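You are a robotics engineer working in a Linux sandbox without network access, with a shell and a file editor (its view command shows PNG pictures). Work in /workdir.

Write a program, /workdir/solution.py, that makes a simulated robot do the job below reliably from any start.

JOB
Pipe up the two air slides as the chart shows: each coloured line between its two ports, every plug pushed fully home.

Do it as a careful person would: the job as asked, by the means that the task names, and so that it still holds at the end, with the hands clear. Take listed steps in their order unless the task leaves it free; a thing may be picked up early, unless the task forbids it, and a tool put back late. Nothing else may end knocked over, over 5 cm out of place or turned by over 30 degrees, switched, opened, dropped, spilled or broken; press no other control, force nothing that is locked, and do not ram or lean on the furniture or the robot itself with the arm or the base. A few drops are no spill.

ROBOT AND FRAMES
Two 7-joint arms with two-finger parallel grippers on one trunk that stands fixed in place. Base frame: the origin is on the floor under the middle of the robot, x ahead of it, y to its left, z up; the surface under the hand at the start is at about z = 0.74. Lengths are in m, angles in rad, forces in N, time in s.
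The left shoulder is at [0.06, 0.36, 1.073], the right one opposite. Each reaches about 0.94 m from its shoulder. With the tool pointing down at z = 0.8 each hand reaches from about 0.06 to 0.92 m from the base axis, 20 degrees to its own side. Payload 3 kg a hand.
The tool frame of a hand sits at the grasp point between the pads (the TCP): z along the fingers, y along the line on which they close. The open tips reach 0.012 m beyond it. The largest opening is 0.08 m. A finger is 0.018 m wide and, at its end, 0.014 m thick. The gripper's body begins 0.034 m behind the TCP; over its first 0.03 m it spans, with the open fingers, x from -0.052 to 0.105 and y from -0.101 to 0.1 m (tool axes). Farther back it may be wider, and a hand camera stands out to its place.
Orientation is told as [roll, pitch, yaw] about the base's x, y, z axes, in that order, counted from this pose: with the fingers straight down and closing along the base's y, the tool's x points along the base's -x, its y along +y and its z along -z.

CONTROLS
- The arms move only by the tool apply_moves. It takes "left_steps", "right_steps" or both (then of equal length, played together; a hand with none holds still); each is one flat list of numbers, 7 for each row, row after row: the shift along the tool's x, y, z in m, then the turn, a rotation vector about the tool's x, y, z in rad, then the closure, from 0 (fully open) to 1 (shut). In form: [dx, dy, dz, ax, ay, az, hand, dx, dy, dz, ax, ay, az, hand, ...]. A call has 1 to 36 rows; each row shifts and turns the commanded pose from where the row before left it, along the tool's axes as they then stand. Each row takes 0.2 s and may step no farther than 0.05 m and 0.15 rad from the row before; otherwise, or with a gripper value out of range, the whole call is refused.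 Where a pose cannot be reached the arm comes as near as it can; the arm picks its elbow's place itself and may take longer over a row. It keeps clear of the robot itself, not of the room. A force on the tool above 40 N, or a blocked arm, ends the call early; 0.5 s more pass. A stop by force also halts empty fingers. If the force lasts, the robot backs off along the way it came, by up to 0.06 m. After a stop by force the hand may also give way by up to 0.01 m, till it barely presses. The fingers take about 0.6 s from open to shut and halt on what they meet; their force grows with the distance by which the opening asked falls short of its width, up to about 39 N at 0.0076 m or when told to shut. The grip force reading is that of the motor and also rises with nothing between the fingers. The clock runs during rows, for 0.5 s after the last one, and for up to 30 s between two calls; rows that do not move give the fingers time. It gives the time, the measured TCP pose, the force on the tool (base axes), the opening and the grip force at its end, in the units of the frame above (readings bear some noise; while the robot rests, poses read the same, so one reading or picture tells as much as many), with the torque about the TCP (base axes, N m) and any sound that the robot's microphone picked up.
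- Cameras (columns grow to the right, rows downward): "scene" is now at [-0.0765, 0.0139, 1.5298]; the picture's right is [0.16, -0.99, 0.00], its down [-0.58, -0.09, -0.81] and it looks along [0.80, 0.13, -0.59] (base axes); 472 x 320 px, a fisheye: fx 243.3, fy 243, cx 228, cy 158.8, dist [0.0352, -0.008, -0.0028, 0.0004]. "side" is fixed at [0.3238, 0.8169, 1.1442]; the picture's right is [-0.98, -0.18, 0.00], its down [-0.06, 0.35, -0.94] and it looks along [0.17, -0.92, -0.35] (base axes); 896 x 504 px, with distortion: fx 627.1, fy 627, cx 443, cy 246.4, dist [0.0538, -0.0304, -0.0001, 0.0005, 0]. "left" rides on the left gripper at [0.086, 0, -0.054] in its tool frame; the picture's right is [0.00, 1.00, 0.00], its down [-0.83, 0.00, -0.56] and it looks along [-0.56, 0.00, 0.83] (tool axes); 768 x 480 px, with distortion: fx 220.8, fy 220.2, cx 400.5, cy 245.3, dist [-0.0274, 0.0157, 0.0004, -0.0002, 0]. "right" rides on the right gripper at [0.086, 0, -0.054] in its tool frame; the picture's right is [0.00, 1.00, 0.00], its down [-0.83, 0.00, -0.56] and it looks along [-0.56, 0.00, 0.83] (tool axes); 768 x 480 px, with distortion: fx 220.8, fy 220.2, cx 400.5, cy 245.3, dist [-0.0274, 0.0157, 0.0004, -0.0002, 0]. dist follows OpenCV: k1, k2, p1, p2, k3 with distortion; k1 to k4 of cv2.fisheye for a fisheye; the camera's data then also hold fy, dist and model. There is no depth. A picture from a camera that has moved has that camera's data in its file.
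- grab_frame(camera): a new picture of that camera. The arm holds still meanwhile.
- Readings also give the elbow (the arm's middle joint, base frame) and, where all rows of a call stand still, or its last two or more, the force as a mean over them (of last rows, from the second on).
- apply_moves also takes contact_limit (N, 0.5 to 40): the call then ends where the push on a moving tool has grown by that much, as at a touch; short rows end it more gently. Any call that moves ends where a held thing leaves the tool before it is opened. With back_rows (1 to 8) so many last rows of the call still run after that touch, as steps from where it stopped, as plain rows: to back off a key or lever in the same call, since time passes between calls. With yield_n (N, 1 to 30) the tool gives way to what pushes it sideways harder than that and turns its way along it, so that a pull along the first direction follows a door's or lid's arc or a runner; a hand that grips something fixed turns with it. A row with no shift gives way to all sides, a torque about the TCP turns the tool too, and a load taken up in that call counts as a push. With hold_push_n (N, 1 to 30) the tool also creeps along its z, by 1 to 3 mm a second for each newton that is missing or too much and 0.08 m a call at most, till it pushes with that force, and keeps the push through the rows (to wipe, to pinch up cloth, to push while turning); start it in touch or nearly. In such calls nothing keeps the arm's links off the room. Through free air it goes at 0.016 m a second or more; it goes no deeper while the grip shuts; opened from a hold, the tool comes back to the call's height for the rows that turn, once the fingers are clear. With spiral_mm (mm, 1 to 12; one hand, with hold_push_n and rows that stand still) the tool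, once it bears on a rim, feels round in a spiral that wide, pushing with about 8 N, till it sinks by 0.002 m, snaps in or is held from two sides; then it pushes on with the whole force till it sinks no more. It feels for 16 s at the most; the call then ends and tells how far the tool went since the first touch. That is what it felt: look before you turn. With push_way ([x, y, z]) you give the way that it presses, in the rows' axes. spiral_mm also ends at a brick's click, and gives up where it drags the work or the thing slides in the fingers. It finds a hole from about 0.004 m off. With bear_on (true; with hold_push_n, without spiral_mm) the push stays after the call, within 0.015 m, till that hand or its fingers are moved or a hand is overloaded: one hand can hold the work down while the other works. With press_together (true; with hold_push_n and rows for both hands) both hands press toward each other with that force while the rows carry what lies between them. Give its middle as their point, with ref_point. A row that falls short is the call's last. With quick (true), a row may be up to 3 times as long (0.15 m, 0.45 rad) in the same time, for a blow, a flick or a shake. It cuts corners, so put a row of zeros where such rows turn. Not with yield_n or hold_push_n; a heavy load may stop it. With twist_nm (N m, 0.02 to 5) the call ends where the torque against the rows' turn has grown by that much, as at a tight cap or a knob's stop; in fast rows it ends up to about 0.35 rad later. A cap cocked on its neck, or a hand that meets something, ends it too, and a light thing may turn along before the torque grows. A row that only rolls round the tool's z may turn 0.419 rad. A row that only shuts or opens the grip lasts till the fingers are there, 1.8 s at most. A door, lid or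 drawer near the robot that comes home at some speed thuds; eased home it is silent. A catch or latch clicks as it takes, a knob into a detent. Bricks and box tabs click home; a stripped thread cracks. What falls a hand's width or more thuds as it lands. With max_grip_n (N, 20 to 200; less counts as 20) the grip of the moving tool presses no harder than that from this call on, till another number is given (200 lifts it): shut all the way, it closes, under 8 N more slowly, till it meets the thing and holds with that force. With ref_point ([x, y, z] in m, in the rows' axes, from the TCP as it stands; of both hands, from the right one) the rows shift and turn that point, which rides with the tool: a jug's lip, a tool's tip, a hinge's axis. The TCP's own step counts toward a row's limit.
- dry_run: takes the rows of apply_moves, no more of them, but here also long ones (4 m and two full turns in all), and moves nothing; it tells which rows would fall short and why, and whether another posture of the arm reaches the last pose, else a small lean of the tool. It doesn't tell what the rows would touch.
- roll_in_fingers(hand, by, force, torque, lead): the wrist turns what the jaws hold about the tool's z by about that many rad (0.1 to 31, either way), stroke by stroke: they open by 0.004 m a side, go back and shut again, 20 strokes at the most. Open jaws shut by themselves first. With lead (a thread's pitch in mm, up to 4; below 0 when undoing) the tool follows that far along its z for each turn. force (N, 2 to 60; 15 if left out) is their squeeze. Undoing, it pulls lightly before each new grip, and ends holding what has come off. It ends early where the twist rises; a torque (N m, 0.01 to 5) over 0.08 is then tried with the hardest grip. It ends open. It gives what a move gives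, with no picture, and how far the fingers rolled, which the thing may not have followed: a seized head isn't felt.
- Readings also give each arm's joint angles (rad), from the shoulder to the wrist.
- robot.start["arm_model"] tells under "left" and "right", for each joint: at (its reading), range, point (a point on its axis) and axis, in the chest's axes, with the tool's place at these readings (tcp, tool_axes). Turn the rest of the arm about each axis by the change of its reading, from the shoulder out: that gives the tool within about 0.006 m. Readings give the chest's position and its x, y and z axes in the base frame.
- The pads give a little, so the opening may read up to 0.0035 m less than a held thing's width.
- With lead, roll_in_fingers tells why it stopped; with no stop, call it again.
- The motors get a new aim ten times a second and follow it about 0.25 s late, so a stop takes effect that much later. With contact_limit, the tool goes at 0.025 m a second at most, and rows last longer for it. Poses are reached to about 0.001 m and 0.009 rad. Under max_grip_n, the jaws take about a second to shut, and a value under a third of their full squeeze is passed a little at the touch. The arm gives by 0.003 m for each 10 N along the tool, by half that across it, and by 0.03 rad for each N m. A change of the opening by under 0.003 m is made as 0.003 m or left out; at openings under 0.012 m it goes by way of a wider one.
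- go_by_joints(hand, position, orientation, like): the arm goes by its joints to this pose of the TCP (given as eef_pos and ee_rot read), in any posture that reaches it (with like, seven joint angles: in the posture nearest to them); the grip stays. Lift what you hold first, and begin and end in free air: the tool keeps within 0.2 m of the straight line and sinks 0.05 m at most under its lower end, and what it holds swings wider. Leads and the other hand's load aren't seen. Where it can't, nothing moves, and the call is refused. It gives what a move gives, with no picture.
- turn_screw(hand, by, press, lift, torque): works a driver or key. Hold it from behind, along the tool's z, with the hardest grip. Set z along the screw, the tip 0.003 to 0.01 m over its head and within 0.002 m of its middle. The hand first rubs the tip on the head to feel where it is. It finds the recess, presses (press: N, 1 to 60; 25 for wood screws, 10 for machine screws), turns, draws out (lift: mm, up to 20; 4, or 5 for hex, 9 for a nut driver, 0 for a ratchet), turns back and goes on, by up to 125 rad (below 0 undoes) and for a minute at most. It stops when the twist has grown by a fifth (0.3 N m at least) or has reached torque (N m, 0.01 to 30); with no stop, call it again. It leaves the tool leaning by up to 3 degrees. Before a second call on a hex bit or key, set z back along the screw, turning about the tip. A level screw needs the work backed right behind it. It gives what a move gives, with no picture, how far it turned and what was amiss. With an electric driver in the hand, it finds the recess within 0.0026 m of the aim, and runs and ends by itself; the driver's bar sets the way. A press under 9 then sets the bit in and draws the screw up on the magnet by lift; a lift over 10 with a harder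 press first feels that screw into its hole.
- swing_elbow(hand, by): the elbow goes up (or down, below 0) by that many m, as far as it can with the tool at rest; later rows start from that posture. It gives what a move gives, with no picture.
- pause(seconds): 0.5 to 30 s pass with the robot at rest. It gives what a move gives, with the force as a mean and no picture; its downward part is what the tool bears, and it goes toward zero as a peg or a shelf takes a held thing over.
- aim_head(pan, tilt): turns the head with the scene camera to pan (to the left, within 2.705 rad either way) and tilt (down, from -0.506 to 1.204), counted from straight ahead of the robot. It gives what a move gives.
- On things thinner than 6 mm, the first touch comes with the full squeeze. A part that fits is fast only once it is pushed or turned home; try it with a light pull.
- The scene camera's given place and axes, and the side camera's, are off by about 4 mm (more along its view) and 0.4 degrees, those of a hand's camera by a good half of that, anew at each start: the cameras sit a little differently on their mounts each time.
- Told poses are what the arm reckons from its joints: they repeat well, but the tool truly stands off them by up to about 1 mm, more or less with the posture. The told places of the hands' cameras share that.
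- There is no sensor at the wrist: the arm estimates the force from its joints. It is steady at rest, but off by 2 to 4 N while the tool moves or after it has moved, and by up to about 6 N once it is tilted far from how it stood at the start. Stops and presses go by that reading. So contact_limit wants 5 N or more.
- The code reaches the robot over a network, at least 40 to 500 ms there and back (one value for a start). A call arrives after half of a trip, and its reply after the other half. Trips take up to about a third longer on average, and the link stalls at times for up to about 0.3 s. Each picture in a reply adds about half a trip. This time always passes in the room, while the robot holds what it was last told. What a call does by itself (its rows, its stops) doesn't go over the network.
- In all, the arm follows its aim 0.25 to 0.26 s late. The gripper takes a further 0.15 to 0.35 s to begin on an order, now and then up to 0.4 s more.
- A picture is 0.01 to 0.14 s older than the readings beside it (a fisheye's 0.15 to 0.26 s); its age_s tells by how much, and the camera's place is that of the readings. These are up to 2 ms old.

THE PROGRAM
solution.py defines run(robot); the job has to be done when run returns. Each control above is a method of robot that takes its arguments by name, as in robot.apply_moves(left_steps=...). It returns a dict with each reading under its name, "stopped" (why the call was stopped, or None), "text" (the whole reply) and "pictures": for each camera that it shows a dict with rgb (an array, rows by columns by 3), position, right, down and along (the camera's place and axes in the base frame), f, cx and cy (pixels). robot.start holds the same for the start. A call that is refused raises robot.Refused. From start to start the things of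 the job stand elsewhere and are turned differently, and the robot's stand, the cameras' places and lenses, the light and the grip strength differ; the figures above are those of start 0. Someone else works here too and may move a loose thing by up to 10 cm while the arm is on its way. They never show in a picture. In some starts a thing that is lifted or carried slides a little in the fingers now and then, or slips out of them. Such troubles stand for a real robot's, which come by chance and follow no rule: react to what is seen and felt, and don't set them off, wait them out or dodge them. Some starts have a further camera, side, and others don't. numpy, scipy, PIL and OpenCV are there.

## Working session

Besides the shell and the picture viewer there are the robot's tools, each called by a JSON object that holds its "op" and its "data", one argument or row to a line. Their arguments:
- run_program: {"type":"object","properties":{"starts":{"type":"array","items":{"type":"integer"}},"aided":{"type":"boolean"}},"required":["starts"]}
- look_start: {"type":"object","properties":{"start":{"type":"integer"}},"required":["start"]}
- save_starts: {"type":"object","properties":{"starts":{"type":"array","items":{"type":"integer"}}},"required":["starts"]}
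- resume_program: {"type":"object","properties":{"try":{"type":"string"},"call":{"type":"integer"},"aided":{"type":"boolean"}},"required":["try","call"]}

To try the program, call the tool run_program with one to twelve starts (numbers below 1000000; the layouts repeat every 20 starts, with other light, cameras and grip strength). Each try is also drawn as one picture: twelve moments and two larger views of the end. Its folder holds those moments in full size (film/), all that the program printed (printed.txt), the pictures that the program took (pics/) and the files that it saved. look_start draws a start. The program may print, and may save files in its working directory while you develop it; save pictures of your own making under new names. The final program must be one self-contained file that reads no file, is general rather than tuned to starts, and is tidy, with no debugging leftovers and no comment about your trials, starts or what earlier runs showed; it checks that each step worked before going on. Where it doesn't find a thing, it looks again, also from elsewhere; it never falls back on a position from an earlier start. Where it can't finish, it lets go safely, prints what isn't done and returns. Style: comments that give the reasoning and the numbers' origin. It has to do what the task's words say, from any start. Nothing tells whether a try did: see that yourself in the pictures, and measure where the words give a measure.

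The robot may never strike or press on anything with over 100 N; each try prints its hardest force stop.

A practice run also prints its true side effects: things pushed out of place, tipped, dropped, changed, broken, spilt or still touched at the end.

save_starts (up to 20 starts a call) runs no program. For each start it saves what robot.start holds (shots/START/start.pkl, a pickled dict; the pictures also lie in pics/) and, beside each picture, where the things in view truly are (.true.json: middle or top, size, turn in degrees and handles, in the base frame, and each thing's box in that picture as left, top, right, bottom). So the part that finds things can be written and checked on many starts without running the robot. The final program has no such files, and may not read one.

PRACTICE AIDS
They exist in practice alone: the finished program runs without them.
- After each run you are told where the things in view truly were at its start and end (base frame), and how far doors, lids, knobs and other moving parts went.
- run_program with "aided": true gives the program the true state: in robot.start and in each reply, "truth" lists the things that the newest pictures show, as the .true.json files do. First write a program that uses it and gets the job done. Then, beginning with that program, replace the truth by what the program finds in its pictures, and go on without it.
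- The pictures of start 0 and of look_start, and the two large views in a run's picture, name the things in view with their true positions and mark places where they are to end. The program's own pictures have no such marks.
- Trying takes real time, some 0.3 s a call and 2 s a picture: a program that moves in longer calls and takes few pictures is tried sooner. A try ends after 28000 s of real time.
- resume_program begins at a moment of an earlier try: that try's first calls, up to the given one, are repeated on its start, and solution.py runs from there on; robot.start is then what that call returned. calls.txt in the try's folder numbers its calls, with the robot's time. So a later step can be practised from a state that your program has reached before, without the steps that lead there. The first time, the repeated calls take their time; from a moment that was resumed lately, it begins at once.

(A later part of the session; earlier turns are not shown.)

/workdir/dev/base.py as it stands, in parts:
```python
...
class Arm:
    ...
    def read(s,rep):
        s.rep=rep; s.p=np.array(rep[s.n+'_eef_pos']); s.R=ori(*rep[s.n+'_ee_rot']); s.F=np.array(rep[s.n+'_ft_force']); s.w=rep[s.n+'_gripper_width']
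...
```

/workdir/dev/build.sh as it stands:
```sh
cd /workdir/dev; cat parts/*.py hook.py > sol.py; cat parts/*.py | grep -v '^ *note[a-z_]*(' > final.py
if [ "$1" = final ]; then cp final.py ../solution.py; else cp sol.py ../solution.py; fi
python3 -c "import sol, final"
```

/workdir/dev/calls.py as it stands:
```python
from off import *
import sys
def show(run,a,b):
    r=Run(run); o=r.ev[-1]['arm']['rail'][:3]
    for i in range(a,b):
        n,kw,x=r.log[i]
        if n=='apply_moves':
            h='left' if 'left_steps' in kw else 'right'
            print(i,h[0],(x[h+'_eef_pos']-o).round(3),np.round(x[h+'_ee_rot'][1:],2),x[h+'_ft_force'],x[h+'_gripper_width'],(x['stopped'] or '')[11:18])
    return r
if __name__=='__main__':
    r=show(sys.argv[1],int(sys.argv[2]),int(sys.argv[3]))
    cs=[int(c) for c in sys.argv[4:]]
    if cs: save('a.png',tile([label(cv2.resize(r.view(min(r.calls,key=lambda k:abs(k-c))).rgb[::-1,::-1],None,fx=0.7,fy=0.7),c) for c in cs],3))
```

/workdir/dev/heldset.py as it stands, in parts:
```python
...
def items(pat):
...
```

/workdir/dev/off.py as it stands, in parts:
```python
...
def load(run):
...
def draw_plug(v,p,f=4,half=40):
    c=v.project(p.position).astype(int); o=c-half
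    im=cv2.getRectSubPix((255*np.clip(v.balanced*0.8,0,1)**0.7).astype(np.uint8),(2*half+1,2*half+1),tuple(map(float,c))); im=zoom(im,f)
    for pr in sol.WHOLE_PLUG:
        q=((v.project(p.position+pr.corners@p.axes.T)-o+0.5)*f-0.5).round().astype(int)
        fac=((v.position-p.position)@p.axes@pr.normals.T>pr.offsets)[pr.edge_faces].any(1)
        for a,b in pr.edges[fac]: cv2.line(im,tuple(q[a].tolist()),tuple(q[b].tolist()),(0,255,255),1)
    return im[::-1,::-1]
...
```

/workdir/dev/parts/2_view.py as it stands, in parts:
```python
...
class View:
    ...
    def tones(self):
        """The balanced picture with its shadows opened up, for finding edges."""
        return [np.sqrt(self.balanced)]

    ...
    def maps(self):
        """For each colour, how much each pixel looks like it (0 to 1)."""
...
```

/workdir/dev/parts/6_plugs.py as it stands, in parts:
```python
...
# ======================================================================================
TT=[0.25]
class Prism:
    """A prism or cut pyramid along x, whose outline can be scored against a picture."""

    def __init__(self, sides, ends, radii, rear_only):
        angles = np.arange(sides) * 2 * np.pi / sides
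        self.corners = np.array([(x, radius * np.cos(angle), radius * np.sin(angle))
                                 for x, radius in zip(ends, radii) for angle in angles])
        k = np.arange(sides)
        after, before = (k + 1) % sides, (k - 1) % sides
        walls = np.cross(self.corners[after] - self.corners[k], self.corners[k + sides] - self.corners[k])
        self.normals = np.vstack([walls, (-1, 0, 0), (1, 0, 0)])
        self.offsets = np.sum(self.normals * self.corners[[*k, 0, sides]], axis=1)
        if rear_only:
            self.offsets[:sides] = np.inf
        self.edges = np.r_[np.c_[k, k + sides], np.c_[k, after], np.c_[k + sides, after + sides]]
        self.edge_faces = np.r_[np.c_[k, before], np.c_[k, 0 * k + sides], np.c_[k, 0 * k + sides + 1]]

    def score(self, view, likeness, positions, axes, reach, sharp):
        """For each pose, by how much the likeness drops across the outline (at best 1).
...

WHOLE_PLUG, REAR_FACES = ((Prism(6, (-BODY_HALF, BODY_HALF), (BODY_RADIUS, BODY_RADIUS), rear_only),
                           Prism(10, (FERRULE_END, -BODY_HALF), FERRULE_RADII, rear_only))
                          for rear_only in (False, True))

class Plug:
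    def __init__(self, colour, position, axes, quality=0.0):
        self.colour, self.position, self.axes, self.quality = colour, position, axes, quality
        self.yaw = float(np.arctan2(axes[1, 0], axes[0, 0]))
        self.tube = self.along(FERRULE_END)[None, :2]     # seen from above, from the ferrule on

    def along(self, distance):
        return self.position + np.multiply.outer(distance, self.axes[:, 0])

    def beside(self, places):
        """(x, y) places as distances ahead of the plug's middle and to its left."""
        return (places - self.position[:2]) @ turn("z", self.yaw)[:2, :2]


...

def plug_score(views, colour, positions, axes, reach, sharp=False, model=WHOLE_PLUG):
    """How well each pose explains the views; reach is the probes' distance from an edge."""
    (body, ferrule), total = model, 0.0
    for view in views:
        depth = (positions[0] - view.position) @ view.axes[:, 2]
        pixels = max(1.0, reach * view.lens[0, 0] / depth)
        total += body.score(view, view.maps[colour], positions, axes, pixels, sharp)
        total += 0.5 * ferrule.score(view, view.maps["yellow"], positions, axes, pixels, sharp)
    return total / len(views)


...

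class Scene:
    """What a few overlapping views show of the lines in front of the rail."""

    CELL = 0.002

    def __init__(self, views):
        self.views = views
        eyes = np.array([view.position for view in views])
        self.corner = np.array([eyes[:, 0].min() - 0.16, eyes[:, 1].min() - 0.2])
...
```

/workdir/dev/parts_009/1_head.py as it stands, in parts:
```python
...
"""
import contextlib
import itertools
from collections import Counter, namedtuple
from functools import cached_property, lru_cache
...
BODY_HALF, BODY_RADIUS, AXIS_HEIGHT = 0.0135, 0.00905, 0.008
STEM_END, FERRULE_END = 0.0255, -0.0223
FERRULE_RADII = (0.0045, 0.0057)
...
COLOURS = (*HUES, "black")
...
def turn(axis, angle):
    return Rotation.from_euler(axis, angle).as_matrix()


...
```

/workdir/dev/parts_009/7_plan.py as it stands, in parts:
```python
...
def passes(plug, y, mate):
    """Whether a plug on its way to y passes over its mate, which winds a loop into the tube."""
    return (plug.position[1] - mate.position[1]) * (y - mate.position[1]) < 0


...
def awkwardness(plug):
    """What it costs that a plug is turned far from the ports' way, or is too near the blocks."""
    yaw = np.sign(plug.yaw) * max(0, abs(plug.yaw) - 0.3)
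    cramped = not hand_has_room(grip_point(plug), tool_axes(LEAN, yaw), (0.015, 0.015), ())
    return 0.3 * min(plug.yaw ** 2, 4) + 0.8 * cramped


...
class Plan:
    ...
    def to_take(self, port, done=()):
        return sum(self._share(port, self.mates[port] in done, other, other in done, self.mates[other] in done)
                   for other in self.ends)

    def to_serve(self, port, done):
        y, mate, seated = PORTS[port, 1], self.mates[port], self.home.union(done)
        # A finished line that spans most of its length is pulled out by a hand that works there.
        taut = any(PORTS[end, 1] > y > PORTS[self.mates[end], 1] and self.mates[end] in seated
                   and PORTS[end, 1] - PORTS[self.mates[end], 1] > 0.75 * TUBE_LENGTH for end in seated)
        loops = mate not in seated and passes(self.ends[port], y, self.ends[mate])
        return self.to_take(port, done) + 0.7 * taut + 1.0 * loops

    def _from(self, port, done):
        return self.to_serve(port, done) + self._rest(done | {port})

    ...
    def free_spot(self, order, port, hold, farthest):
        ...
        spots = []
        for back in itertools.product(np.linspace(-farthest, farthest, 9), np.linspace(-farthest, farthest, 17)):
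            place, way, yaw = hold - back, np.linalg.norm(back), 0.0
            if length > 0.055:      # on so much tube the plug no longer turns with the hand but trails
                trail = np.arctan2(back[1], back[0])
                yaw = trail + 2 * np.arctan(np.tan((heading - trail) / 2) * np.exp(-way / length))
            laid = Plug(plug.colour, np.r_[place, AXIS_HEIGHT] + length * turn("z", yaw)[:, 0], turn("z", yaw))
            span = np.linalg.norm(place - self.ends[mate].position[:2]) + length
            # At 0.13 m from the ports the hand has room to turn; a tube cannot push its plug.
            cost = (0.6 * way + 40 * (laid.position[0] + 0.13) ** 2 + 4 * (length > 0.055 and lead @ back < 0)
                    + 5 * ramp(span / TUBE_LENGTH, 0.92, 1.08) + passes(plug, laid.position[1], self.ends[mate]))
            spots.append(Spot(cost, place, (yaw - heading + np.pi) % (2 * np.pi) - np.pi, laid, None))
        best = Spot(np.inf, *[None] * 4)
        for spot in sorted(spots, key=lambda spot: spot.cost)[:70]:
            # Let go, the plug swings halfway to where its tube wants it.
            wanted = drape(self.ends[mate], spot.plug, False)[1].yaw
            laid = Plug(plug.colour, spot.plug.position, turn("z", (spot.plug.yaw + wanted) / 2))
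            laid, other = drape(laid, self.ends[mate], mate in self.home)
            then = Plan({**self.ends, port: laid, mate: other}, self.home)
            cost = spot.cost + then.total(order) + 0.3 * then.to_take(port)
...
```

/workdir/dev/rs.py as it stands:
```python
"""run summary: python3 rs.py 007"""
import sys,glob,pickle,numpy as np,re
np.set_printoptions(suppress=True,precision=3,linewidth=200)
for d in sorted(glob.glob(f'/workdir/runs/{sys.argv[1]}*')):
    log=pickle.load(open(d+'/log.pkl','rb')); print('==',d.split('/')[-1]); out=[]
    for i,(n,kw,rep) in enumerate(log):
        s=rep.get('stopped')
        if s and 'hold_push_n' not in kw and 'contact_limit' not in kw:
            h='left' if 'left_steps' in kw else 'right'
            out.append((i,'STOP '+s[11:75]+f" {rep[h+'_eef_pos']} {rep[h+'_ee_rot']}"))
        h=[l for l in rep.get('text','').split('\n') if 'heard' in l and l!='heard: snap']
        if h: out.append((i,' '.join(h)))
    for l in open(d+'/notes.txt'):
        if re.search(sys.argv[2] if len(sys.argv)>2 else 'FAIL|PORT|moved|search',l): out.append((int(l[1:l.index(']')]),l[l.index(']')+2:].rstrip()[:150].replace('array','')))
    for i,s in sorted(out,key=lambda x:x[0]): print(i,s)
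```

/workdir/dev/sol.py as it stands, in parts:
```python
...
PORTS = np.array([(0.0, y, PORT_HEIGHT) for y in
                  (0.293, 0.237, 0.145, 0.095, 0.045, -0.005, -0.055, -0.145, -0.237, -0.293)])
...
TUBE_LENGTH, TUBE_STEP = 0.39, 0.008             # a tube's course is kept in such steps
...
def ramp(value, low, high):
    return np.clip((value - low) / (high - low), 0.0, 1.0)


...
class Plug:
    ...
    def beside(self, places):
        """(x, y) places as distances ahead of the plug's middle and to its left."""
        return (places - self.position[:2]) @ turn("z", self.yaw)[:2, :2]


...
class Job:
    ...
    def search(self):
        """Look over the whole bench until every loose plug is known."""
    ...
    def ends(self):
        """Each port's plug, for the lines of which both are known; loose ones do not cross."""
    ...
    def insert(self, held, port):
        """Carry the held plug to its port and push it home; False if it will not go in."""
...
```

```bash
cd /workdir/runs; ls 009_start26 009_start26/film; cat 009_start20/printed.txt; cd ../dev; python3 rs.py 009_start20 'FAIL|PORT|NOSNAP|slid|search|moved'; python3 rs.py 009_start26 'FAIL|PORT|NOSNAP|slid|search|moved'
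```

```text
009_start26:
calls.txt
events.pkl
film
film.png
log.pkl
notes.txt
pics
printed.txt
solution.py

009_start26/film:
00_0s.png
01_35s.png
02_72s.png
03_122s.png
04_182s.png
05_255s.png
06_350s.png
07_482s.png
08_635s.png
09_787s.png
10_921s.png
11_1031s.png
valve 3: the plug slipped out of the fingers; trying again.
valve 4: the plug has been moved; trying again.
All ten plugs are home.
cpu 32 fails 2
== 009_start20
54 PORT 1 left red [-0.0746  0.1755  0.008 ] 0.09 q 1.35 body 0.0 [0.0171 0.0171] 0.0 clean yaw 0.09 0
80 PORT 2 left red [-0.0653  0.0911  0.008 ] -0.3 q 1.33 body 0.0 [0.0171 0.0171] 0.0 clean yaw -0.3 0
106 PORT 0 left yellow [-0.0567  0.3822  0.008 ] 0.1 q 1.11 body 0.0 [0.0171 0.0171] 0.0 clean yaw 0.1 0
126 PORT 3 left yellow [-0.0489  0.2983  0.008 ] 0.09 q 1.06 body 0.0 [0.0171 0.0171] 0.0 clean yaw 0.09 0
139 slid [0.0041 0.0045]
152 PORT 0 left yellow [-0.0951  0.3597  0.008 ] 0.92 q 1.1 body 0.0 [0.0171 0.0171] 0.0 clean yaw 0.92 0
180 PORT 8 right black [-0.1155 -0.3223  0.008 ] -0.35 q 1.04 body 0.0 [0.0171 0.0171] 0.0 clean yaw -0.35 0
203 PORT 9 right green [-0.0824 -0.0347  0.008 ] 0.25 q 1.13 body 0.0 [0.0171 0.0171] 0.0 clean yaw 0.25 0
229 PORT 6 right blue [-0.0589 -0.0918  0.008 ] 0.33 q 1.19 body 0.0 [0.0171 0.0171] 0.0 clean yaw 0.33 0
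255 PORT 7 right blue [-0.0319 -0.1718  0.008 ] 0.33 q 1.19 body 0.14 [0.0212 0.0212] 0.0 clean yaw 0.03 0
281 PORT 4 right green [-0.1117  0.0127  0.008 ] 1.14 q 1.19 body 0.06 [0.0199 0.0199] 0.0 clean yaw 0.94 0
289 FAIL 4 the plug slipped out of the fingers
298 PORT 4 right green [-0.1155 -0.0023  0.008 ] 1.12 q 1.19 body 0.33 [0.0186 0.0186] 0.0 clean yaw 1.02 0
312 heard: thud
318 PORT 8 right black [-0.1131 -0.3389  0.008 ] -0.08 q 1.09 body 0.0 [0.0171 0.0171] 0.0 clean yaw -0.08 0
344 PORT 5 right black [-0.0813 -0.2414  0.008 ] -0.41 q 0.94 body 0.23 [0.0186 0.0166] 0.03 clean yaw -0.31 0
348 FAIL 5 the plug has been moved
361 PORT 5 right black [-0.0497 -0.217   0.008 ] 0.08 q 1.03 body 0.6 [0.0131 0.0171] 0.03 clean yaw 0.08 0
368 PORT 5 right black [-0.0499 -0.2172  0.008 ] 0.07 q 1.11 body 0.6 [0.0146 0.0186] 0.03 clean yaw -0.03 0
399 moved 4
408 PORT 4 right green [-0.1122 -0.0365  0.008 ] 0.27 q 1.18 tube 1.44 [0.011 0.011] 0.0 clean yaw 1.12 0
424 moved 4
431 PORT 4 right green [-0.1626 -0.0847  0.008 ] 1.07 q 1.16 body 1.66 [0.0224 0.0184] 0.0 clean yaw 1.47 0
445 slid [0.0035 0.0035]
== 009_start26
50 PORT 5 right black [-0.0828 -0.2428  0.008 ] -0.27 q 1.15 body 0.0 [0.0171 0.0171] 0.0 clean yaw -0.27 0
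70 PORT 8 right black [-0.1105 -0.3218  0.008 ] -0.04 q 1.17 body 0.0 [0.0171 0.0171] 0.0 clean yaw -0.04 0
90 PORT 9 right green [-0.0329  0.0089  0.008 ] 0.12 q 1.24 body 0.02 [0.0186 0.0186] 0.0 clean yaw 0.02 0
115 moved 7
124 PORT 2 left red [-0.1223 -0.0776  0.008 ] -0.28 q 1.25 body 0.0 [0.0171 0.0171] 0.0 clean yaw -0.28 0
144 PORT 1 left red [-0.1199  0.0874  0.008 ] -0.02 q 1.37 body 0.0 [0.0171 0.0171] 0.0 clean yaw -0.02 0
170 PORT 2 left red [-0.1597  0.0193  0.008 ] -0.97 q 1.37 body 0.0 [0.0171 0.0171] 0.0 clean yaw -0.97 0
200 PORT 6 right blue [-0.1326 -0.1315  0.008 ] -0.39 q 1.1 tube 1.0 [0.011 0.011] 0.0 clean yaw -0.39 0
207 PORT 5 right black [-0.1476 -0.1372  0.008 ] 1.47 q 0.55 tube 1.35 [0.011 0.011] 0.0 clean yaw 1.11 0
216 PORT 3 left yellow [-0.0767  0.277   0.008 ] -0.11 q 1.11 body 0.17 [0.0171 0.0131] 0.0 clean yaw -0.11 0
237 PORT 0 left yellow [-0.072  0.356  0.008] 0.49 q 1.11 body 0.0 [0.0171 0.0171] 0.0 clean yaw 0.49 0
265 PORT 5 right black [-0.1474 -0.1372  0.008 ] 1.46 q 0.58 tube 1.77 [0.01  0.007] 0.0 clean yaw 1.5 0
272 PORT 4 right green [-0.074   0.0563  0.008 ] 1.18 q 1.24 tube 1.35 [0.011 0.011] 0.0 clean yaw 1.04 0
279 PORT 4 right green [-0.0743  0.0563  0.008 ] 1.17 q 1.26 tube 1.37 [0.011 0.011] 0.0 clean yaw 1.03 0
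285 STOP row 1 (right hand): the force on the tool passed its limit at 40 [0.6042, -0.1596, 0.7526] [0.0, 0.005, 1.033]
298 PORT 5 right black [-0.1378 -0.155   0.008 ] -2.17 q 0.66 body 10.67 [0.0111 0.0131] -0.05 DIRTY yaw -2.17 0
304 moved 8
311 PORT 6 right blue [-0.1125 -0.1467  0.008 ] -0.41 q 1.05 tube 1.03 [0.011 0.011] 0.0 clean yaw -0.41 0
320 PORT 3 left yellow [-0.1523  0.1153  0.008 ] -0.9 q 1.08 body 0.0 [0.0171 0.0171] 0.0 clean yaw -0.9 0
336 NOSNAP 3
341 slid [0.0021 0.0007]
344 NOSNAP 3
349 slid [0.0004 0.001 ]
352 NOSNAP 3
353 FAIL relay True 0.0152 [3.201  1.9984 0.5   ] [-0.0391  0.0954  0.0524] None
356 FAIL 3 the plug could not be brought home
369 PORT 6 right blue [-0.1125 -0.1468  0.008 ] -0.41 q 1.05 tube 1.01 [0.011 0.011] 0.0 clean yaw -0.41 0
378 PORT 3 left yellow [-0.1198  0.1038  0.008 ] -0.7 q 1.07 body 0.33 [0.0186 0.0186] 0.0 clean yaw -0.6 0
406 PORT 6 right blue [-0.1126 -0.1467  0.008 ] -0.4 q 1.05 tube 1.02 [0.011 0.011] 0.0 clean yaw -0.4 0
413 PORT 6 right blue [-0.1123 -0.1467  0.008 ] -0.41 q 1.05 tube 1.0 [0.011 0.011] 0.0 clean yaw -0.45 0
431 PORT 7 right blue [-0.1289 -0.1648  0.008 ] -0.01 q 1.26 body 0.0 [0.0171 0.0171] 0.0 clean yaw -0.01 0
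457 PORT 6 right blue [-0.1271 -0.0412  0.008 ] 0.67 q 1.21 body 0.0 [0.0171 0.0171] 0.0 clean yaw 0.67 0
482 moved 8
489 PORT 4 right green [-0.0614 -0.0032  0.008 ] 1.01 q 1.24 tube 1.92 [0.011 0.011] 0.03 clean yaw 0.7 0
496 PORT 4 right green [-0.0616 -0.0033  0.008 ] 1.01 q 1.26 tube 1.74 [0.011 0.011] 0.0 clean yaw 0.65 0
510 STOP row 4 (right hand): the force on the tool passed its limit at 46 [0.6229, -0.3177, 0.8663] [0.054, 0.389, 0.044]
512 STOP row 3 (right hand): the force on the tool passed its limit at 52 [0.5897, -0.3089, 0.87] [0.059, 0.371, 0.052]
512 heard: pop
514 PORT 5 right black [-0.1547 -0.2519  0.008 ] 0.11 q 1.17 body 0.18 [0.0171 0.0171] 0.03 clean yaw 0.11 0
530 NOSNAP 5
535 slid [0.0041 0.0037]
549 FAIL check 7
559 search -0.13 {'yellow': 0, 'red': 0, 'green': 1, 'blue': 0, 'black': 1}
578 PORT 8 right black [-0.0951 -0.3524  0.008 ] -1.12 q 1.13 body 0.13 [0.0212 0.0212] 0.0 clean yaw -0.82 0
604 PORT 7 right blue [-0.0148 -0.2159  0.008 ] -0.74 q 1.14 tube 1.16 [0.011 0.011] 0.0 clean yaw 0.03 0
611 PORT 7 right blue [-0.015  -0.2157  0.008 ] -0.73 q 1.12 tube 1.16 [0.011 0.011] 0.0 clean yaw 0.03 0
628 moved 7
635 PORT 7 right blue [-0.0705 -0.1143  0.008 ] -0.26 q 1.27 body 0.81 [0.0131 0.0171] -0.03 clean yaw -0.26 0
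642 PORT 7 right blue [-0.0706 -0.1142  0.008 ] -0.25 q 1.26 body 0.85 [0.0131 0.0171] -0.03 clean yaw -0.25 0
668 moved 4
668 search -0.13 {'yellow': 0, 'red': 0, 'green': 0, 'blue': 0, 'black': 0}
678 search -0.13 {'yellow': 0, 'red': 0, 'green': 0, 'blue': 0, 'black': 0}
690 search -0.22 {'yellow': 0, 'red': 0, 'green': 0, 'blue': 0, 'black': 0}
700 search -0.22 {'yellow': 0, 'red': 0, 'green': 0, 'blue': 0, 'black': 0}
712 search -0.07 {'yellow': 0, 'red': 0, 'green': 0, 'blue': 0, 'black': 0}
722 search -0.07 {'yellow': 0, 'red': 0, 'green': 0, 'blue': 0, 'black': 0}
```

View /workdir/start0/pics/000_side.png

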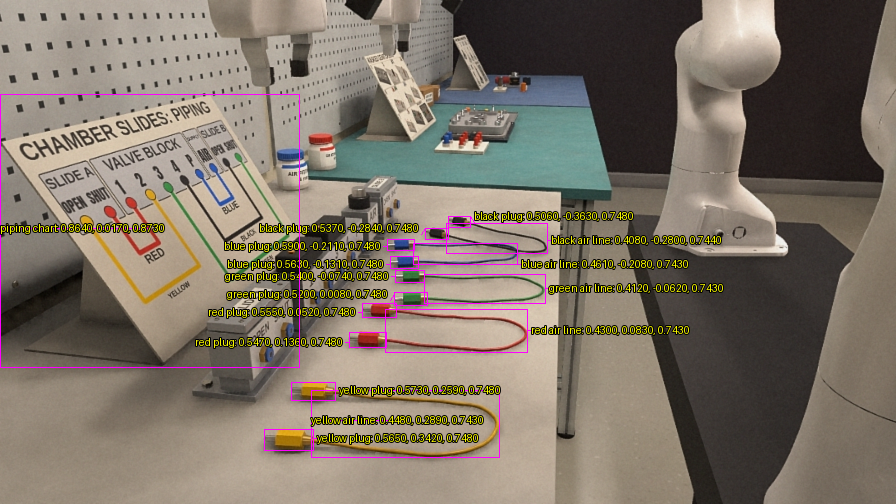

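```bash
cd /workdir/dev; python3 - <<'EOF'
import re
p='parts/6_plugs.py'; s=open(p).read()
s=s.replace("TT=[0.25]\n","").replace("TT[0]","0.25")
s=s.replace("def __init__(self, sides, ends, radii, rear_only):","def __init__(self, sides, ends, radii, rear_only=False):")
a=s.index("WHOLE_PLUG, REAR_FACES ="); b=s.index("class Plug:")
s=s[:a]+'''BODY = Prism(6, (-BODY_HALF, BODY_HALF), (BODY_RADIUS, BODY_RADIUS))
BODY_REAR = Prism(6, (-BODY_HALF, BODY_HALF), (BODY_RADIUS, BODY_RADIUS), rear_only=True)
FERRULE = Prism(10, (FERRULE_END, -BODY_HALF), FERRULE_RADII)


'''+s[b:]
a=s.index("def plug_score("); b=s.index("class Scene:")
s=s[:a]+'''def plug_score(views, colour, positions, axes, reach, sharp=False):
    """How well each pose explains the views; reach is the probes' distance from an edge."""
    total = 0.0
    for view in views:
        depth = (positions[0] - view.position) @ view.axes[:, 2]
        pixels = max(1.0, reach * view.lens[0, 0] / depth)
        total += BODY.score(view, view.maps[colour], positions, axes, pixels, sharp)
        total += 0.5 * FERRULE.score(view, view.maps["yellow"], positions, axes, pixels, sharp)
    return total / len(views)


def fit_plug(views, guess, spread, rough=True):
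    """Refine a plug's pose by a shrinking random search.

    spread is how far the guess may be off: along, then about the plug's x, y and z.
    """
    random = np.random.default_rng(0)

    def poses(changes):
        changes = changes * spread
        return (guess.position + changes[:, :3] @ guess.axes.T,
                guess.axes @ Rotation.from_euler("xyz", changes[:, 3:]).as_matrix())

    middle, scatter = np.zeros(6), np.eye(6)
    for reach in (0.003, 0.0025, 0.002, 0.0015, 0.0011, 0.001) * rough + (0.0005,) * 7:
        changes = random.multivariate_normal(middle, scatter, 300 if reach > 0.002 else 120)
        scores = plug_score(views, guess.colour, *poses(changes), reach, reach <= 0.001)
        best = changes[np.argsort(0.003 * np.sum(changes ** 2, axis=1) - scores)[:18]]
        scatter = 0.25 * scatter + 0.75 * (best - middle).T @ (best - middle) / len(best)
        middle = best.mean(axis=0)
    positions, axes = poses(middle[None])
    return Plug(guess.colour, positions[0], axes[0], plug_score(views, guess.colour, positions, axes, 0.002)[0])


def fit_held(views, guess):
    """Refine the pose of a plug in the fingers, as it is in the last of the views.

    The plug stays put in the pictures while the background does not, so only what they have
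    in common counts.  It is seen almost from behind: the body's rear face gives a few likely
    places, and for each the ferrule's offset from that face gives the pitch.
    """
    view = copy.copy(views[-1])
    view.tones = [other.tones[0] for other in views]
    view.maps = {colour: np.min([other.maps[colour] for other in views], axis=0) for colour in COLOURS}

    def merit(positions, axes):
        return (plug_score([view], guess.colour, positions, axes, 0.0005, True)
                - 2.5 * np.linalg.norm(positions - guess.position, axis=1)
                - 0.1 * np.linalg.norm(axes[:, :, 0] - guess.axes[:, 0], axis=1))

    ray = (guess.position - view.position) / np.linalg.norm(guess.position - view.position)
    far, high, roll = np.mgrid[-0.012:0.0121:0.003, -0.008:0.0081:0.0005, -20:31:10].reshape(3, -1)
    positions = guess.position + np.outer(far, ray) + np.outer(high, np.cross(ray, guess.axes[:, 1]))
    axes = guess.axes @ turn("x", np.radians(roll)[:, None])
    scores = BODY_REAR.score(view, view.maps[guess.colour], positions, axes, 1.8, True)
    starts = [guess]
    for _ in range(6):
        best = np.argmax(scores)
        starts.append(Plug(guess.colour, positions[best], axes[best]))
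        scores[(np.abs(far - far[best]) < 0.004) & (np.abs(high - high[best]) < 0.0012)] = -np.inf
    pitches = Rotation.from_rotvec(np.outer(np.linspace(-0.5, 0.5, 101), guess.axes[:, 1])).as_matrix()
    fits = []
    for plug in starts:
        axes = pitches @ plug.axes
        positions = plug.along(-BODY_HALF) + BODY_HALF * axes[:, :, 0]
        best = np.argmax(merit(positions, axes))
        fits.append(fit_plug([view], Plug(guess.colour, positions[best], axes[best]),
                             (0.0015, 0.0004, 0.0004, 0.05, 0.02, 0.015), rough=False))
    return max(fits, key=lambda plug: merit(plug.position[None], plug.axes[None])[0])


'''+s[b:]
open(p,'w').write(s)
p='parts/1_head.py'; s=open(p).read()
s=s.replace("import contextlib\n","import contextlib\nimport copy\n")
open(p,'w').write(s)
p='off.py'; s=open(p).read(); s=s.replace("sol.WHOLE_PLUG","(sol.BODY,sol.FERRULE)"); open(p,'w').write(s)
EOF
sh build.sh
cat > t20.py <<'EOF'
from off import *
import sys,time
D=pickle.load(open('held.pkl','rb')); D2=[]
for a,b in zip(D,D[1:]):
    if a[0]==b[0] and b[1].call-a[1].call==2:
        v=b[1]; d=(v.lens[:2,2]-a[1].lens[:2,2]).round().astype(int); R=lambda im:np.roll(im,d[::-1],(0,1))
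        def mk(t,m):
            w=copy.copy(v); w.tones=[t]; w.maps={c:m.get(c,m['yellow']) for c in COLOURS}; return w
        if not (b[0]=='09:33' and 480<v.call<502 or b[0]=='08:14' and 910<v.call<940): D2.append((b[0],[mk(R(a[1].tones),{k:R(x) for k,x in a[1].maps.items()}),mk(v.tones,v.maps)],*b[2:]))
t0=time.time()
for mode in (0,1):
    rng=np.random.default_rng(1); E=[];C=[];A2=[]
    for n,vs,g,t,first in D2:
        v=vs[-1]; ax=v.tool[1]; y=ax[:,1]; x=t.axes[:,0]-y*(y@t.axes[:,0]); x/=np.linalg.norm(x); A=np.c_[x,y,np.cross(x,y)]; pos=t.position-y*((t.position-v.tool[0])@y)
        g=Plug(t.colour,pos+mode*rng.uniform(-1,1,3)*(0.006,0,0.004),A@turn('y',mode*rng.uniform(-.25,.25)))
        p=fit_held(vs,g); E.append((p.along(STEM_END)-t.along(STEM_END))*1000); C.append(t.colour); A2.append(p.axes[2,0]-t.axes[2,0])
    E=np.array(E); bad=(abs(E[:,2])>2)|(abs(E[:,0])>5)
    print(mode,len(E),'bad',bad.sum(),dict(Counter(np.array(C)[bad].tolist())),'med',np.median(E,0).round(1),'sd',E[~bad].std(0).round(2),'%ds'%(time.time()-t0), np.quantile(A2,[0,.02,.1,.5,.9,.98,1]).round(2))
EOF
python3 t20.py
```

```text
0 152 bad 3 {'green': 1, 'blue': 1, 'yellow': 1} med [0.7 0.  0.1] sd [1.08 1.28 0.6 ] 23s [-0.07 -0.04 -0.02 -0.    0.01  0.02  0.1 ]
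1 152 bad 10 {'black': 6, 'green': 2, 'blue': 1, 'yellow': 1} med [0.5 0.  0.2] sd [1.27 1.3  0.6 ] 47s [-0.08 -0.03 -0.02 -0.    0.02  0.14  0.28]
```

```bash
cd /workdir/dev; python3 calls.py 009_start26 496 515 503 509 511; cat t14.py
```

```text
497 r [-0.143 -0.128  0.109] [0.   0.65] [2.8, -0.7, -0.5] 0.0224 
498 r [-0.143 -0.128  0.054] [0.   0.65] [1.0, -0.1, 1.3] 0.0224 
499 r [-0.143 -0.128  0.034] [0.   0.65] [2.6, -0.3, 1.1] 0.0224 
500 r [-0.143 -0.128  0.018] [0.   0.65] [2.1, -0.2, -0.6] 0.0224 
501 r [-0.143 -0.128  0.013] [0.   0.65] [1.1, -0.7, 0.5] 0.0224 
502 r [-0.143 -0.128  0.013] [0.   0.65] [1.2, -0.6, 0.5] 0.003 
504 r [-0.168 -0.22   0.026] [-0.01  0.79] [7.5, 2.9, 1.2] 0.003 row 8 (
505 r [-0.168 -0.219  0.016] [-0.01  0.79] [8.5, 4.5, 4.1] 0.003 
506 r [-0.165 -0.218  0.018] [-0.02  0.8 ] [2.2, 0.9, 1.4] 0.0148 
507 r [-0.169 -0.219  0.106] [-0.01  0.8 ] [11.5, 8.6, -5.4] 0.0152 
508 r [-0.104 -0.194  0.134] [0.4 0. ] [2.0, 0.1, -0.9] 0.0794 
510 r [-0.098 -0.228  0.126] [0.39 0.04] [5.8, 8.7, -2.5] 0.0711 row 4 (
512 r [-0.131 -0.219  0.13 ] [0.37 0.05] [5.4, 5.7, -2.6] 0.0787 row 3 (
from off import *
import time
CH='yellow red red yellow green black blue blue black green'.split()
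class FR(Fake):
    Refused=KeyError
    def dry_run(s,**k): return {'text':'every row is in reach'}
def job_at(r,call):
    sc,e=r.scene(call); j=Job(FR(r.log[0][2])); j.chart=CH
    for d in e['loose']: j.loose[d['colour']].append(P(d))
    j.home={k:P(d) for k,d in e['home'].items()}
    for a in j.arms: a.rail=e['arm']['rail']
    j.arm=j.arms[e['arm']['name']=='right']
    return j,sc
if __name__=='__main__':
  import sys
  r=Run(sys.argv[1]); call,port=int(sys.argv[2]),int(sys.argv[3])
  j,sc=job_at(r,call); j.take_in(sc); p=j.ends()[port]; t=time.time(); k,g=j.choose_grip(sc,p,port); print(time.time()-t); pl=Plan(j.ends(),j.home); o=pl.order(lambda q:-5*(q==port)); pl.free_spot(o,port,g.position[:2],0.16 if g.clean else 0.05)
```

View /workdir/dev/a.png

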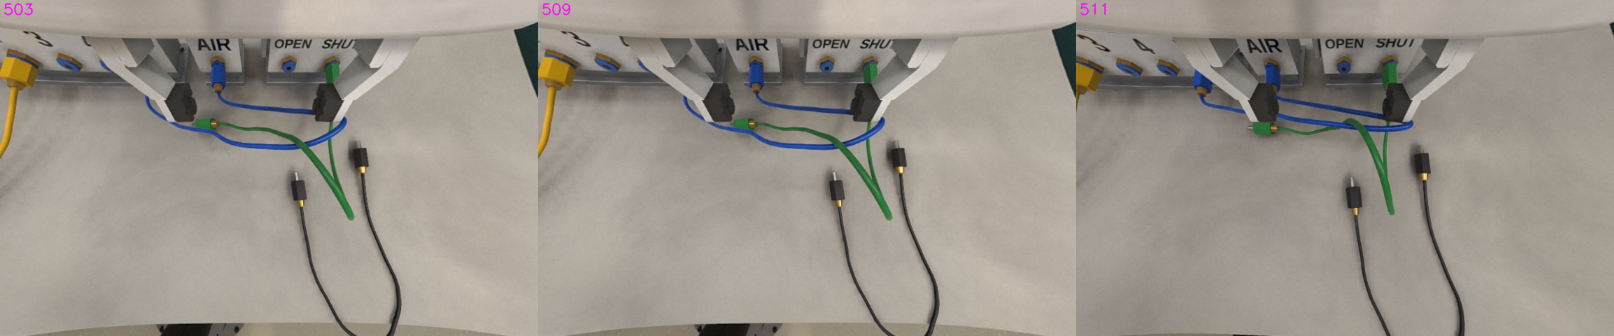

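```bash
cd /workdir/dev; python3 - <<'EOF'
p='parts/7_plan.py'; s=open(p).read()
s=s.replace("return 0.3 * min(plug.yaw ** 2, 4) + 0.8 * cramped","return 0.45 * min(plug.yaw ** 2, 3) + 0.8 * cramped")
a=s.index("        # A finished line that spans most"); b=s.index("    def _from(")
s=s[:a]+'''        # The hand may catch a finished line that spans the port, and pull it out if it is taut.
        span = max((PORTS[end, 1] - PORTS[self.mates[end], 1] for end in seated
                    if self.mates[end] in seated and PORTS[end, 1] > y > PORTS[self.mates[end], 1]), default=0)
        loops = mate not in seated and passes(self.ends[port], y, self.ends[mate])
        return self.to_take(port, done) + 0.25 * (span > 0) + 0.75 * (span > 0.75 * TUBE_LENGTH) + loops

'''+s[b:]
s=s.replace('''                    + 5 * ramp(span / TUBE_LENGTH, 0.92, 1.08) + passes(plug, laid.position[1], self.ends[mate]))
''','''                    + 5 * ramp(span / TUBE_LENGTH, 0.92, 1.08) + loops)
''')
s=s.replace('''            # At 0.13 m from the ports''','''            sides = self.ends[mate].beside(np.array([plug.position[:2], laid.position[:2]]))[:, 1]
            loops = passes(plug, laid.position[1], self.ends[mate]) or sides.prod() < 0
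            # At 0.13 m from the ports''')
open(p,'w').write(s)
EOF
sh build.sh; time python3 t16.py; python3 - <<'EOF'
import sys; sys.path.insert(0,'/workdir/dev')
from off import *
for L,(o,e) in enumerate(pickle.load(open('/workdir/dev/lay.pkl','rb'))):
    if e: print(L,' '.join('%d(%.2f %.2f)'%(k,*e[k].position[:2]) for k in (0,3,1,2,4,9,6,7,5,8)))
EOF
```

```text
0 [ 0.62 -0.04] 1 2:0.3 9 7 6 5:0.3 8:1.1 4:0.8 [0:0.0 (-0.06,0.38)->(-0.10,0.36)] 3 0:0.5 2s
1 [ 0.62 -0.04] 7 [9:0.1 (-0.08,-0.03)->(-0.20,-0.01)] 6 4 [8:0.0 (-0.15,-0.30)->(-0.11,-0.29)] 5 8:0.6 9 3 0:0.4 1 2:1.6 5s
2 [0.77 0.06] 2 [9:0.0 (-0.11,-0.01)->(-0.19,-0.01)] 7 6 4 3 1 0:0.5 5 8:0.8 9 2s
3 [0.62 0.06] 4 7 8 [9:0.0 (-0.04,-0.05)->(-0.08,-0.07)] 5:0.5 9 6:0.3 [2:0.1 (-0.11,0.11)->(-0.15,0.03)] 3:0.9 2 0:0.5 1 3s
4 [ 0.67 -0.04] 1 2 [9:0.2 (-0.05,-0.04)->(-0.21,-0.02)] 4 [0:0.1 (-0.03,0.36)->(-0.11,0.36)] 3 0:0.5 7 6 [8:0.1 (-0.08,-0.33)->(-0.12,-0.33)] 5 8:0.8 9 5s
5 [0.72 0.06] 1 0 2 [9:0.0 (-0.07,-0.02)->(-0.19,-0.02)] 6 7 4 [5:0.0 (-0.09,-0.23)->(-0.17,-0.18)] 8 3:1.1 5 9 4s
6 [ 0.72 -0.09] 7 [5:0.0 (-0.08,-0.24)->(-0.16,-0.24)] 9 1 2:0.5 6:0.3 5 8:1.0 4:1.6 [0:0.0 (-0.06,0.36)->(-0.10,0.34)] 3:0.4 0:0.4 5s
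7 [0.57 0.11] 6 7 [9:0.2 (-0.06,-0.00)->(-0.18,-0.00)] 4 [8:0.0 (-0.08,-0.34)->(-0.12,-0.32)] 5 8:0.8 9 3:0.7 1 2 0:0.3 4s
8 [ 0.62 -0.04] 2 0 [9:0.2 (-0.08,-0.03)->(-0.20,-0.01)] 7 6 4 3 5 8:0.8 9 1:0.6 3s
9 [0.62 0.01] 6 7 [5:0.2 (-0.12,-0.22)->(-0.12,-0.20)] 8 [9:0.0 (-0.06,0.02)->(-0.14,0.04)] [9:0.0 (-0.14,0.04)->(-0.18,-0.00)] 4 5:0.3 9:0.3 [3:0.1 (-0.12,0.25)->(-0.20,0.09)] 1 2 3 0:0.4 6s
10 [0.72 0.01] 2 0 1 [5:0.0 (-0.19,-0.20)->(-0.19,-0.18)] 8 [4:0.0 (-0.08,0.04)->(-0.12,0.09)] 9:0.4 7 6 5:0.4 4:0.9 3:1.3 6s
11 [ 0.72 -0.04] 7 [9:0.1 (-0.10,-0.01)->(-0.18,-0.01)] 6 4 [8:0.1 (-0.09,-0.34)->(-0.09,-0.32)] 5 8:0.6 9:0.3 [3:0.7 (-0.18,0.17)->(-0.14,0.07)] 2 0 1 3:0.4 6s
12 [ 0.67 -0.09] 7 6 [5:0.0 (-0.16,-0.20)->(-0.20,-0.18)] 8 [4:0.1 (-0.04,0.10)->(-0.12,0.14)] 9 5 4:0.9 [1:0.0 (-0.15,0.18)->(-0.11,0.20)] 2 [3:0.1 (-0.05,0.25)->(-0.21,0.23)] 0 3 1 6s
13 [0.67 0.01] [1:0.0 (-0.07,0.18)->(-0.11,0.20)] 2 0 4 7 [8:0.0 (-0.16,-0.32)->(-0.12,-0.32)] 5 8:0.8 9:0.5 6:0.7 3:0.5 1 7s
14 [0.62 0.01] [3:0.0 (-0.09,0.29)->(-0.09,0.19)] 0 [7:0.1 (-0.04,-0.09)->(-0.12,-0.11)] [9:0.6 (-0.04,-0.05)->(-0.20,-0.01)] 6:0.5 7 1 4 3:0.3 [5:0.1 (-0.10,-0.22)->(-0.14,-0.20)] 2:1.0 8 5:0.4 9 9s
15 [0.72 0.01] 7 [5:0.0 (-0.06,-0.23)->(-0.18,-0.19)] 6 4 8 9:0.4 2 3 5:0.3 1 0:0.4 2s
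16 [0.67 0.01] 2 [9:0.1 (-0.09,-0.04)->(-0.21,-0.02)] 6 7 4 3 1 0:0.5 [8:0.0 (-0.03,-0.32)->(-0.11,-0.30)] 5 8:0.6 9 3s
17 [0.62 0.06] 2 8 [7:0.6 (-0.15,-0.14)->(-0.11,-0.30)] [9:0.4 (-0.08,-0.04)->(-0.20,-0.02)] 6:0.4 4 3 5 1 0:0.4 7:0.4 9 4s
18 [0.67 0.06] 2 0 [9:0.0 (-0.07,-0.05)->(-0.19,-0.01)] 6 7 4 [8:0.0 (-0.09,-0.34)->(-0.09,-0.32)] 5 8:0.7 9 3:0.3 1:0.3 3s
19 [0.72 0.06] 4 2 1 0 7 [9:0.0 (-0.07,-0.03)->(-0.19,-0.01)] 6 5 8:0.8 9 3:1.1 2s
0 0(-0.06 0.38) 3(-0.05 0.30) 1(-0.07 0.18) 2(-0.07 0.09) 4(-0.10 0.05) 9(-0.08 -0.03) 6(-0.06 -0.09) 7(-0.03 -0.17) 5(-0.08 -0.24) 8(-0.11 -0.32)
1 0(-0.07 0.23) 3(-0.08 0.15) 1(-0.08 0.19) 2(-0.07 0.11) 4(-0.08 0.05) 9(-0.08 -0.03) 6(-0.12 -0.09) 7(-0.12 -0.17) 5(-0.14 -0.22) 8(-0.15 -0.30)
2 0(-0.10 0.35) 3(-0.11 0.27) 1(-0.09 0.20) 2(-0.08 0.11) 4(-0.10 0.07) 9(-0.11 -0.01) 6(-0.13 -0.07) 7(-0.17 -0.14) 5(-0.12 -0.23) 8(-0.16 -0.30)
3 0(-0.12 0.24) 3(-0.10 0.16) 1(-0.09 0.20) 2(-0.11 0.11) 4(-0.05 0.03) 9(-0.04 -0.05) 6(-0.16 0.01) 7(-0.16 -0.08) 5(-0.11 -0.20) 8(-0.12 -0.29)
4 0(-0.03 0.36) 3(-0.07 0.28) 1(-0.07 0.18) 2(-0.10 0.10) 4(-0.04 0.04) 9(-0.05 -0.04) 6(-0.08 -0.08) 7(-0.06 -0.16) 5(-0.11 -0.25) 8(-0.08 -0.33)
5 0(-0.05 0.35) 3(-0.11 0.28) 1(-0.06 0.19) 2(-0.04 0.11) 4(-0.10 0.06) 9(-0.07 -0.02) 6(-0.07 -0.10) 7(-0.05 -0.18) 5(-0.09 -0.23) 8(-0.08 -0.31)
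6 0(-0.06 0.36) 3(-0.07 0.28) 1(-0.12 0.09) 2(-0.12 0.01) 4(-0.04 0.09) 9(-0.03 0.01) 6(-0.19 0.01) 7(-0.17 -0.07) 5(-0.08 -0.24) 8(-0.10 -0.32)
7 0(-0.10 0.32) 3(-0.14 0.24) 1(-0.05 0.25) 2(-0.05 0.17) 4(-0.09 0.08) 9(-0.06 -0.00) 6(-0.12 -0.11) 7(-0.13 -0.19) 5(-0.09 -0.26) 8(-0.08 -0.34)
8 0(-0.17 0.31) 3(-0.12 0.24) 1(-0.09 0.18) 2(-0.08 0.10) 4(-0.09 0.05) 9(-0.08 -0.03) 6(-0.11 -0.08) 7(-0.10 -0.16) 5(-0.07 -0.26) 8(-0.12 -0.33)
9 0(-0.14 0.33) 3(-0.12 0.25) 1(-0.07 0.17) 2(-0.12 0.11) 4(-0.05 0.10) 9(-0.06 0.02) 6(-0.08 -0.02) 7(-0.09 -0.10) 5(-0.12 -0.22) 8(-0.07 -0.28)
10 0(-0.15 0.24) 3(-0.18 0.16) 1(-0.04 0.21) 2(-0.06 0.13) 4(-0.08 0.04) 9(-0.11 -0.04) 6(-0.05 -0.02) 7(-0.06 -0.11) 5(-0.19 -0.20) 8(-0.18 -0.29)
11 0(-0.14 0.24) 3(-0.18 0.17) 1(-0.07 0.21) 2(-0.10 0.13) 4(-0.11 0.07) 9(-0.10 -0.01) 6(-0.04 -0.06) 7(-0.07 -0.14) 5(-0.05 -0.27) 8(-0.09 -0.34)
12 0(-0.05 0.34) 3(-0.05 0.25) 1(-0.15 0.18) 2(-0.11 0.11) 4(-0.04 0.10) 9(-0.07 0.02) 6(-0.06 -0.09) 7(-0.06 -0.17) 5(-0.16 -0.20) 8(-0.18 -0.28)
13 0(-0.03 0.33) 3(-0.05 0.25) 1(-0.07 0.18) 2(-0.05 0.10) 4(-0.07 0.03) 9(-0.06 -0.05) 6(-0.15 -0.01) 7(-0.13 -0.09) 5(-0.14 -0.24) 8(-0.16 -0.32)
14 0(-0.07 0.37) 3(-0.09 0.29) 1(-0.10 0.09) 2(-0.13 0.01) 4(-0.04 0.03) 9(-0.04 -0.05) 6(-0.03 -0.01) 7(-0.04 -0.09) 5(-0.10 -0.22) 8(-0.06 -0.29)
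15 0(-0.11 0.34) 3(-0.11 0.26) 1(-0.12 0.20) 2(-0.10 0.12) 4(-0.09 0.07) 9(-0.07 -0.01) 6(-0.04 -0.09) 7(-0.04 -0.18) 5(-0.06 -0.23) 8(-0.07 -0.32)
16 0(-0.11 0.35) 3(-0.08 0.27) 1(-0.11 0.20) 2(-0.10 0.12) 4(-0.11 0.04) 9(-0.09 -0.04) 6(-0.14 -0.10) 7(-0.11 -0.18) 5(-0.05 -0.24) 8(-0.03 -0.32)
17 0(-0.10 0.34) 3(-0.14 0.27) 1(-0.05 0.21) 2(-0.08 0.14) 4(-0.13 0.03) 9(-0.08 -0.04) 6(-0.15 -0.06) 7(-0.15 -0.14) 5(-0.06 -0.14) 8(-0.06 -0.22)
18 0(-0.12 0.31) 3(-0.12 0.23) 1(-0.06 0.19) 2(-0.05 0.11) 4(-0.07 0.04) 9(-0.07 -0.05) 6(-0.11 -0.10) 7(-0.14 -0.17) 5(-0.08 -0.26) 8(-0.09 -0.34)
19 0(-0.18 0.30) 3(-0.17 0.22) 1(-0.03 0.23) 2(-0.04 0.15) 4(-0.10 0.06) 9(-0.07 -0.03) 6(-0.16 -0.08) 7(-0.14 -0.16) 5(-0.07 -0.26) 8(-0.11 -0.34)
real	1m38.159s
user	1m36.548s
sys	0m0.078s
```

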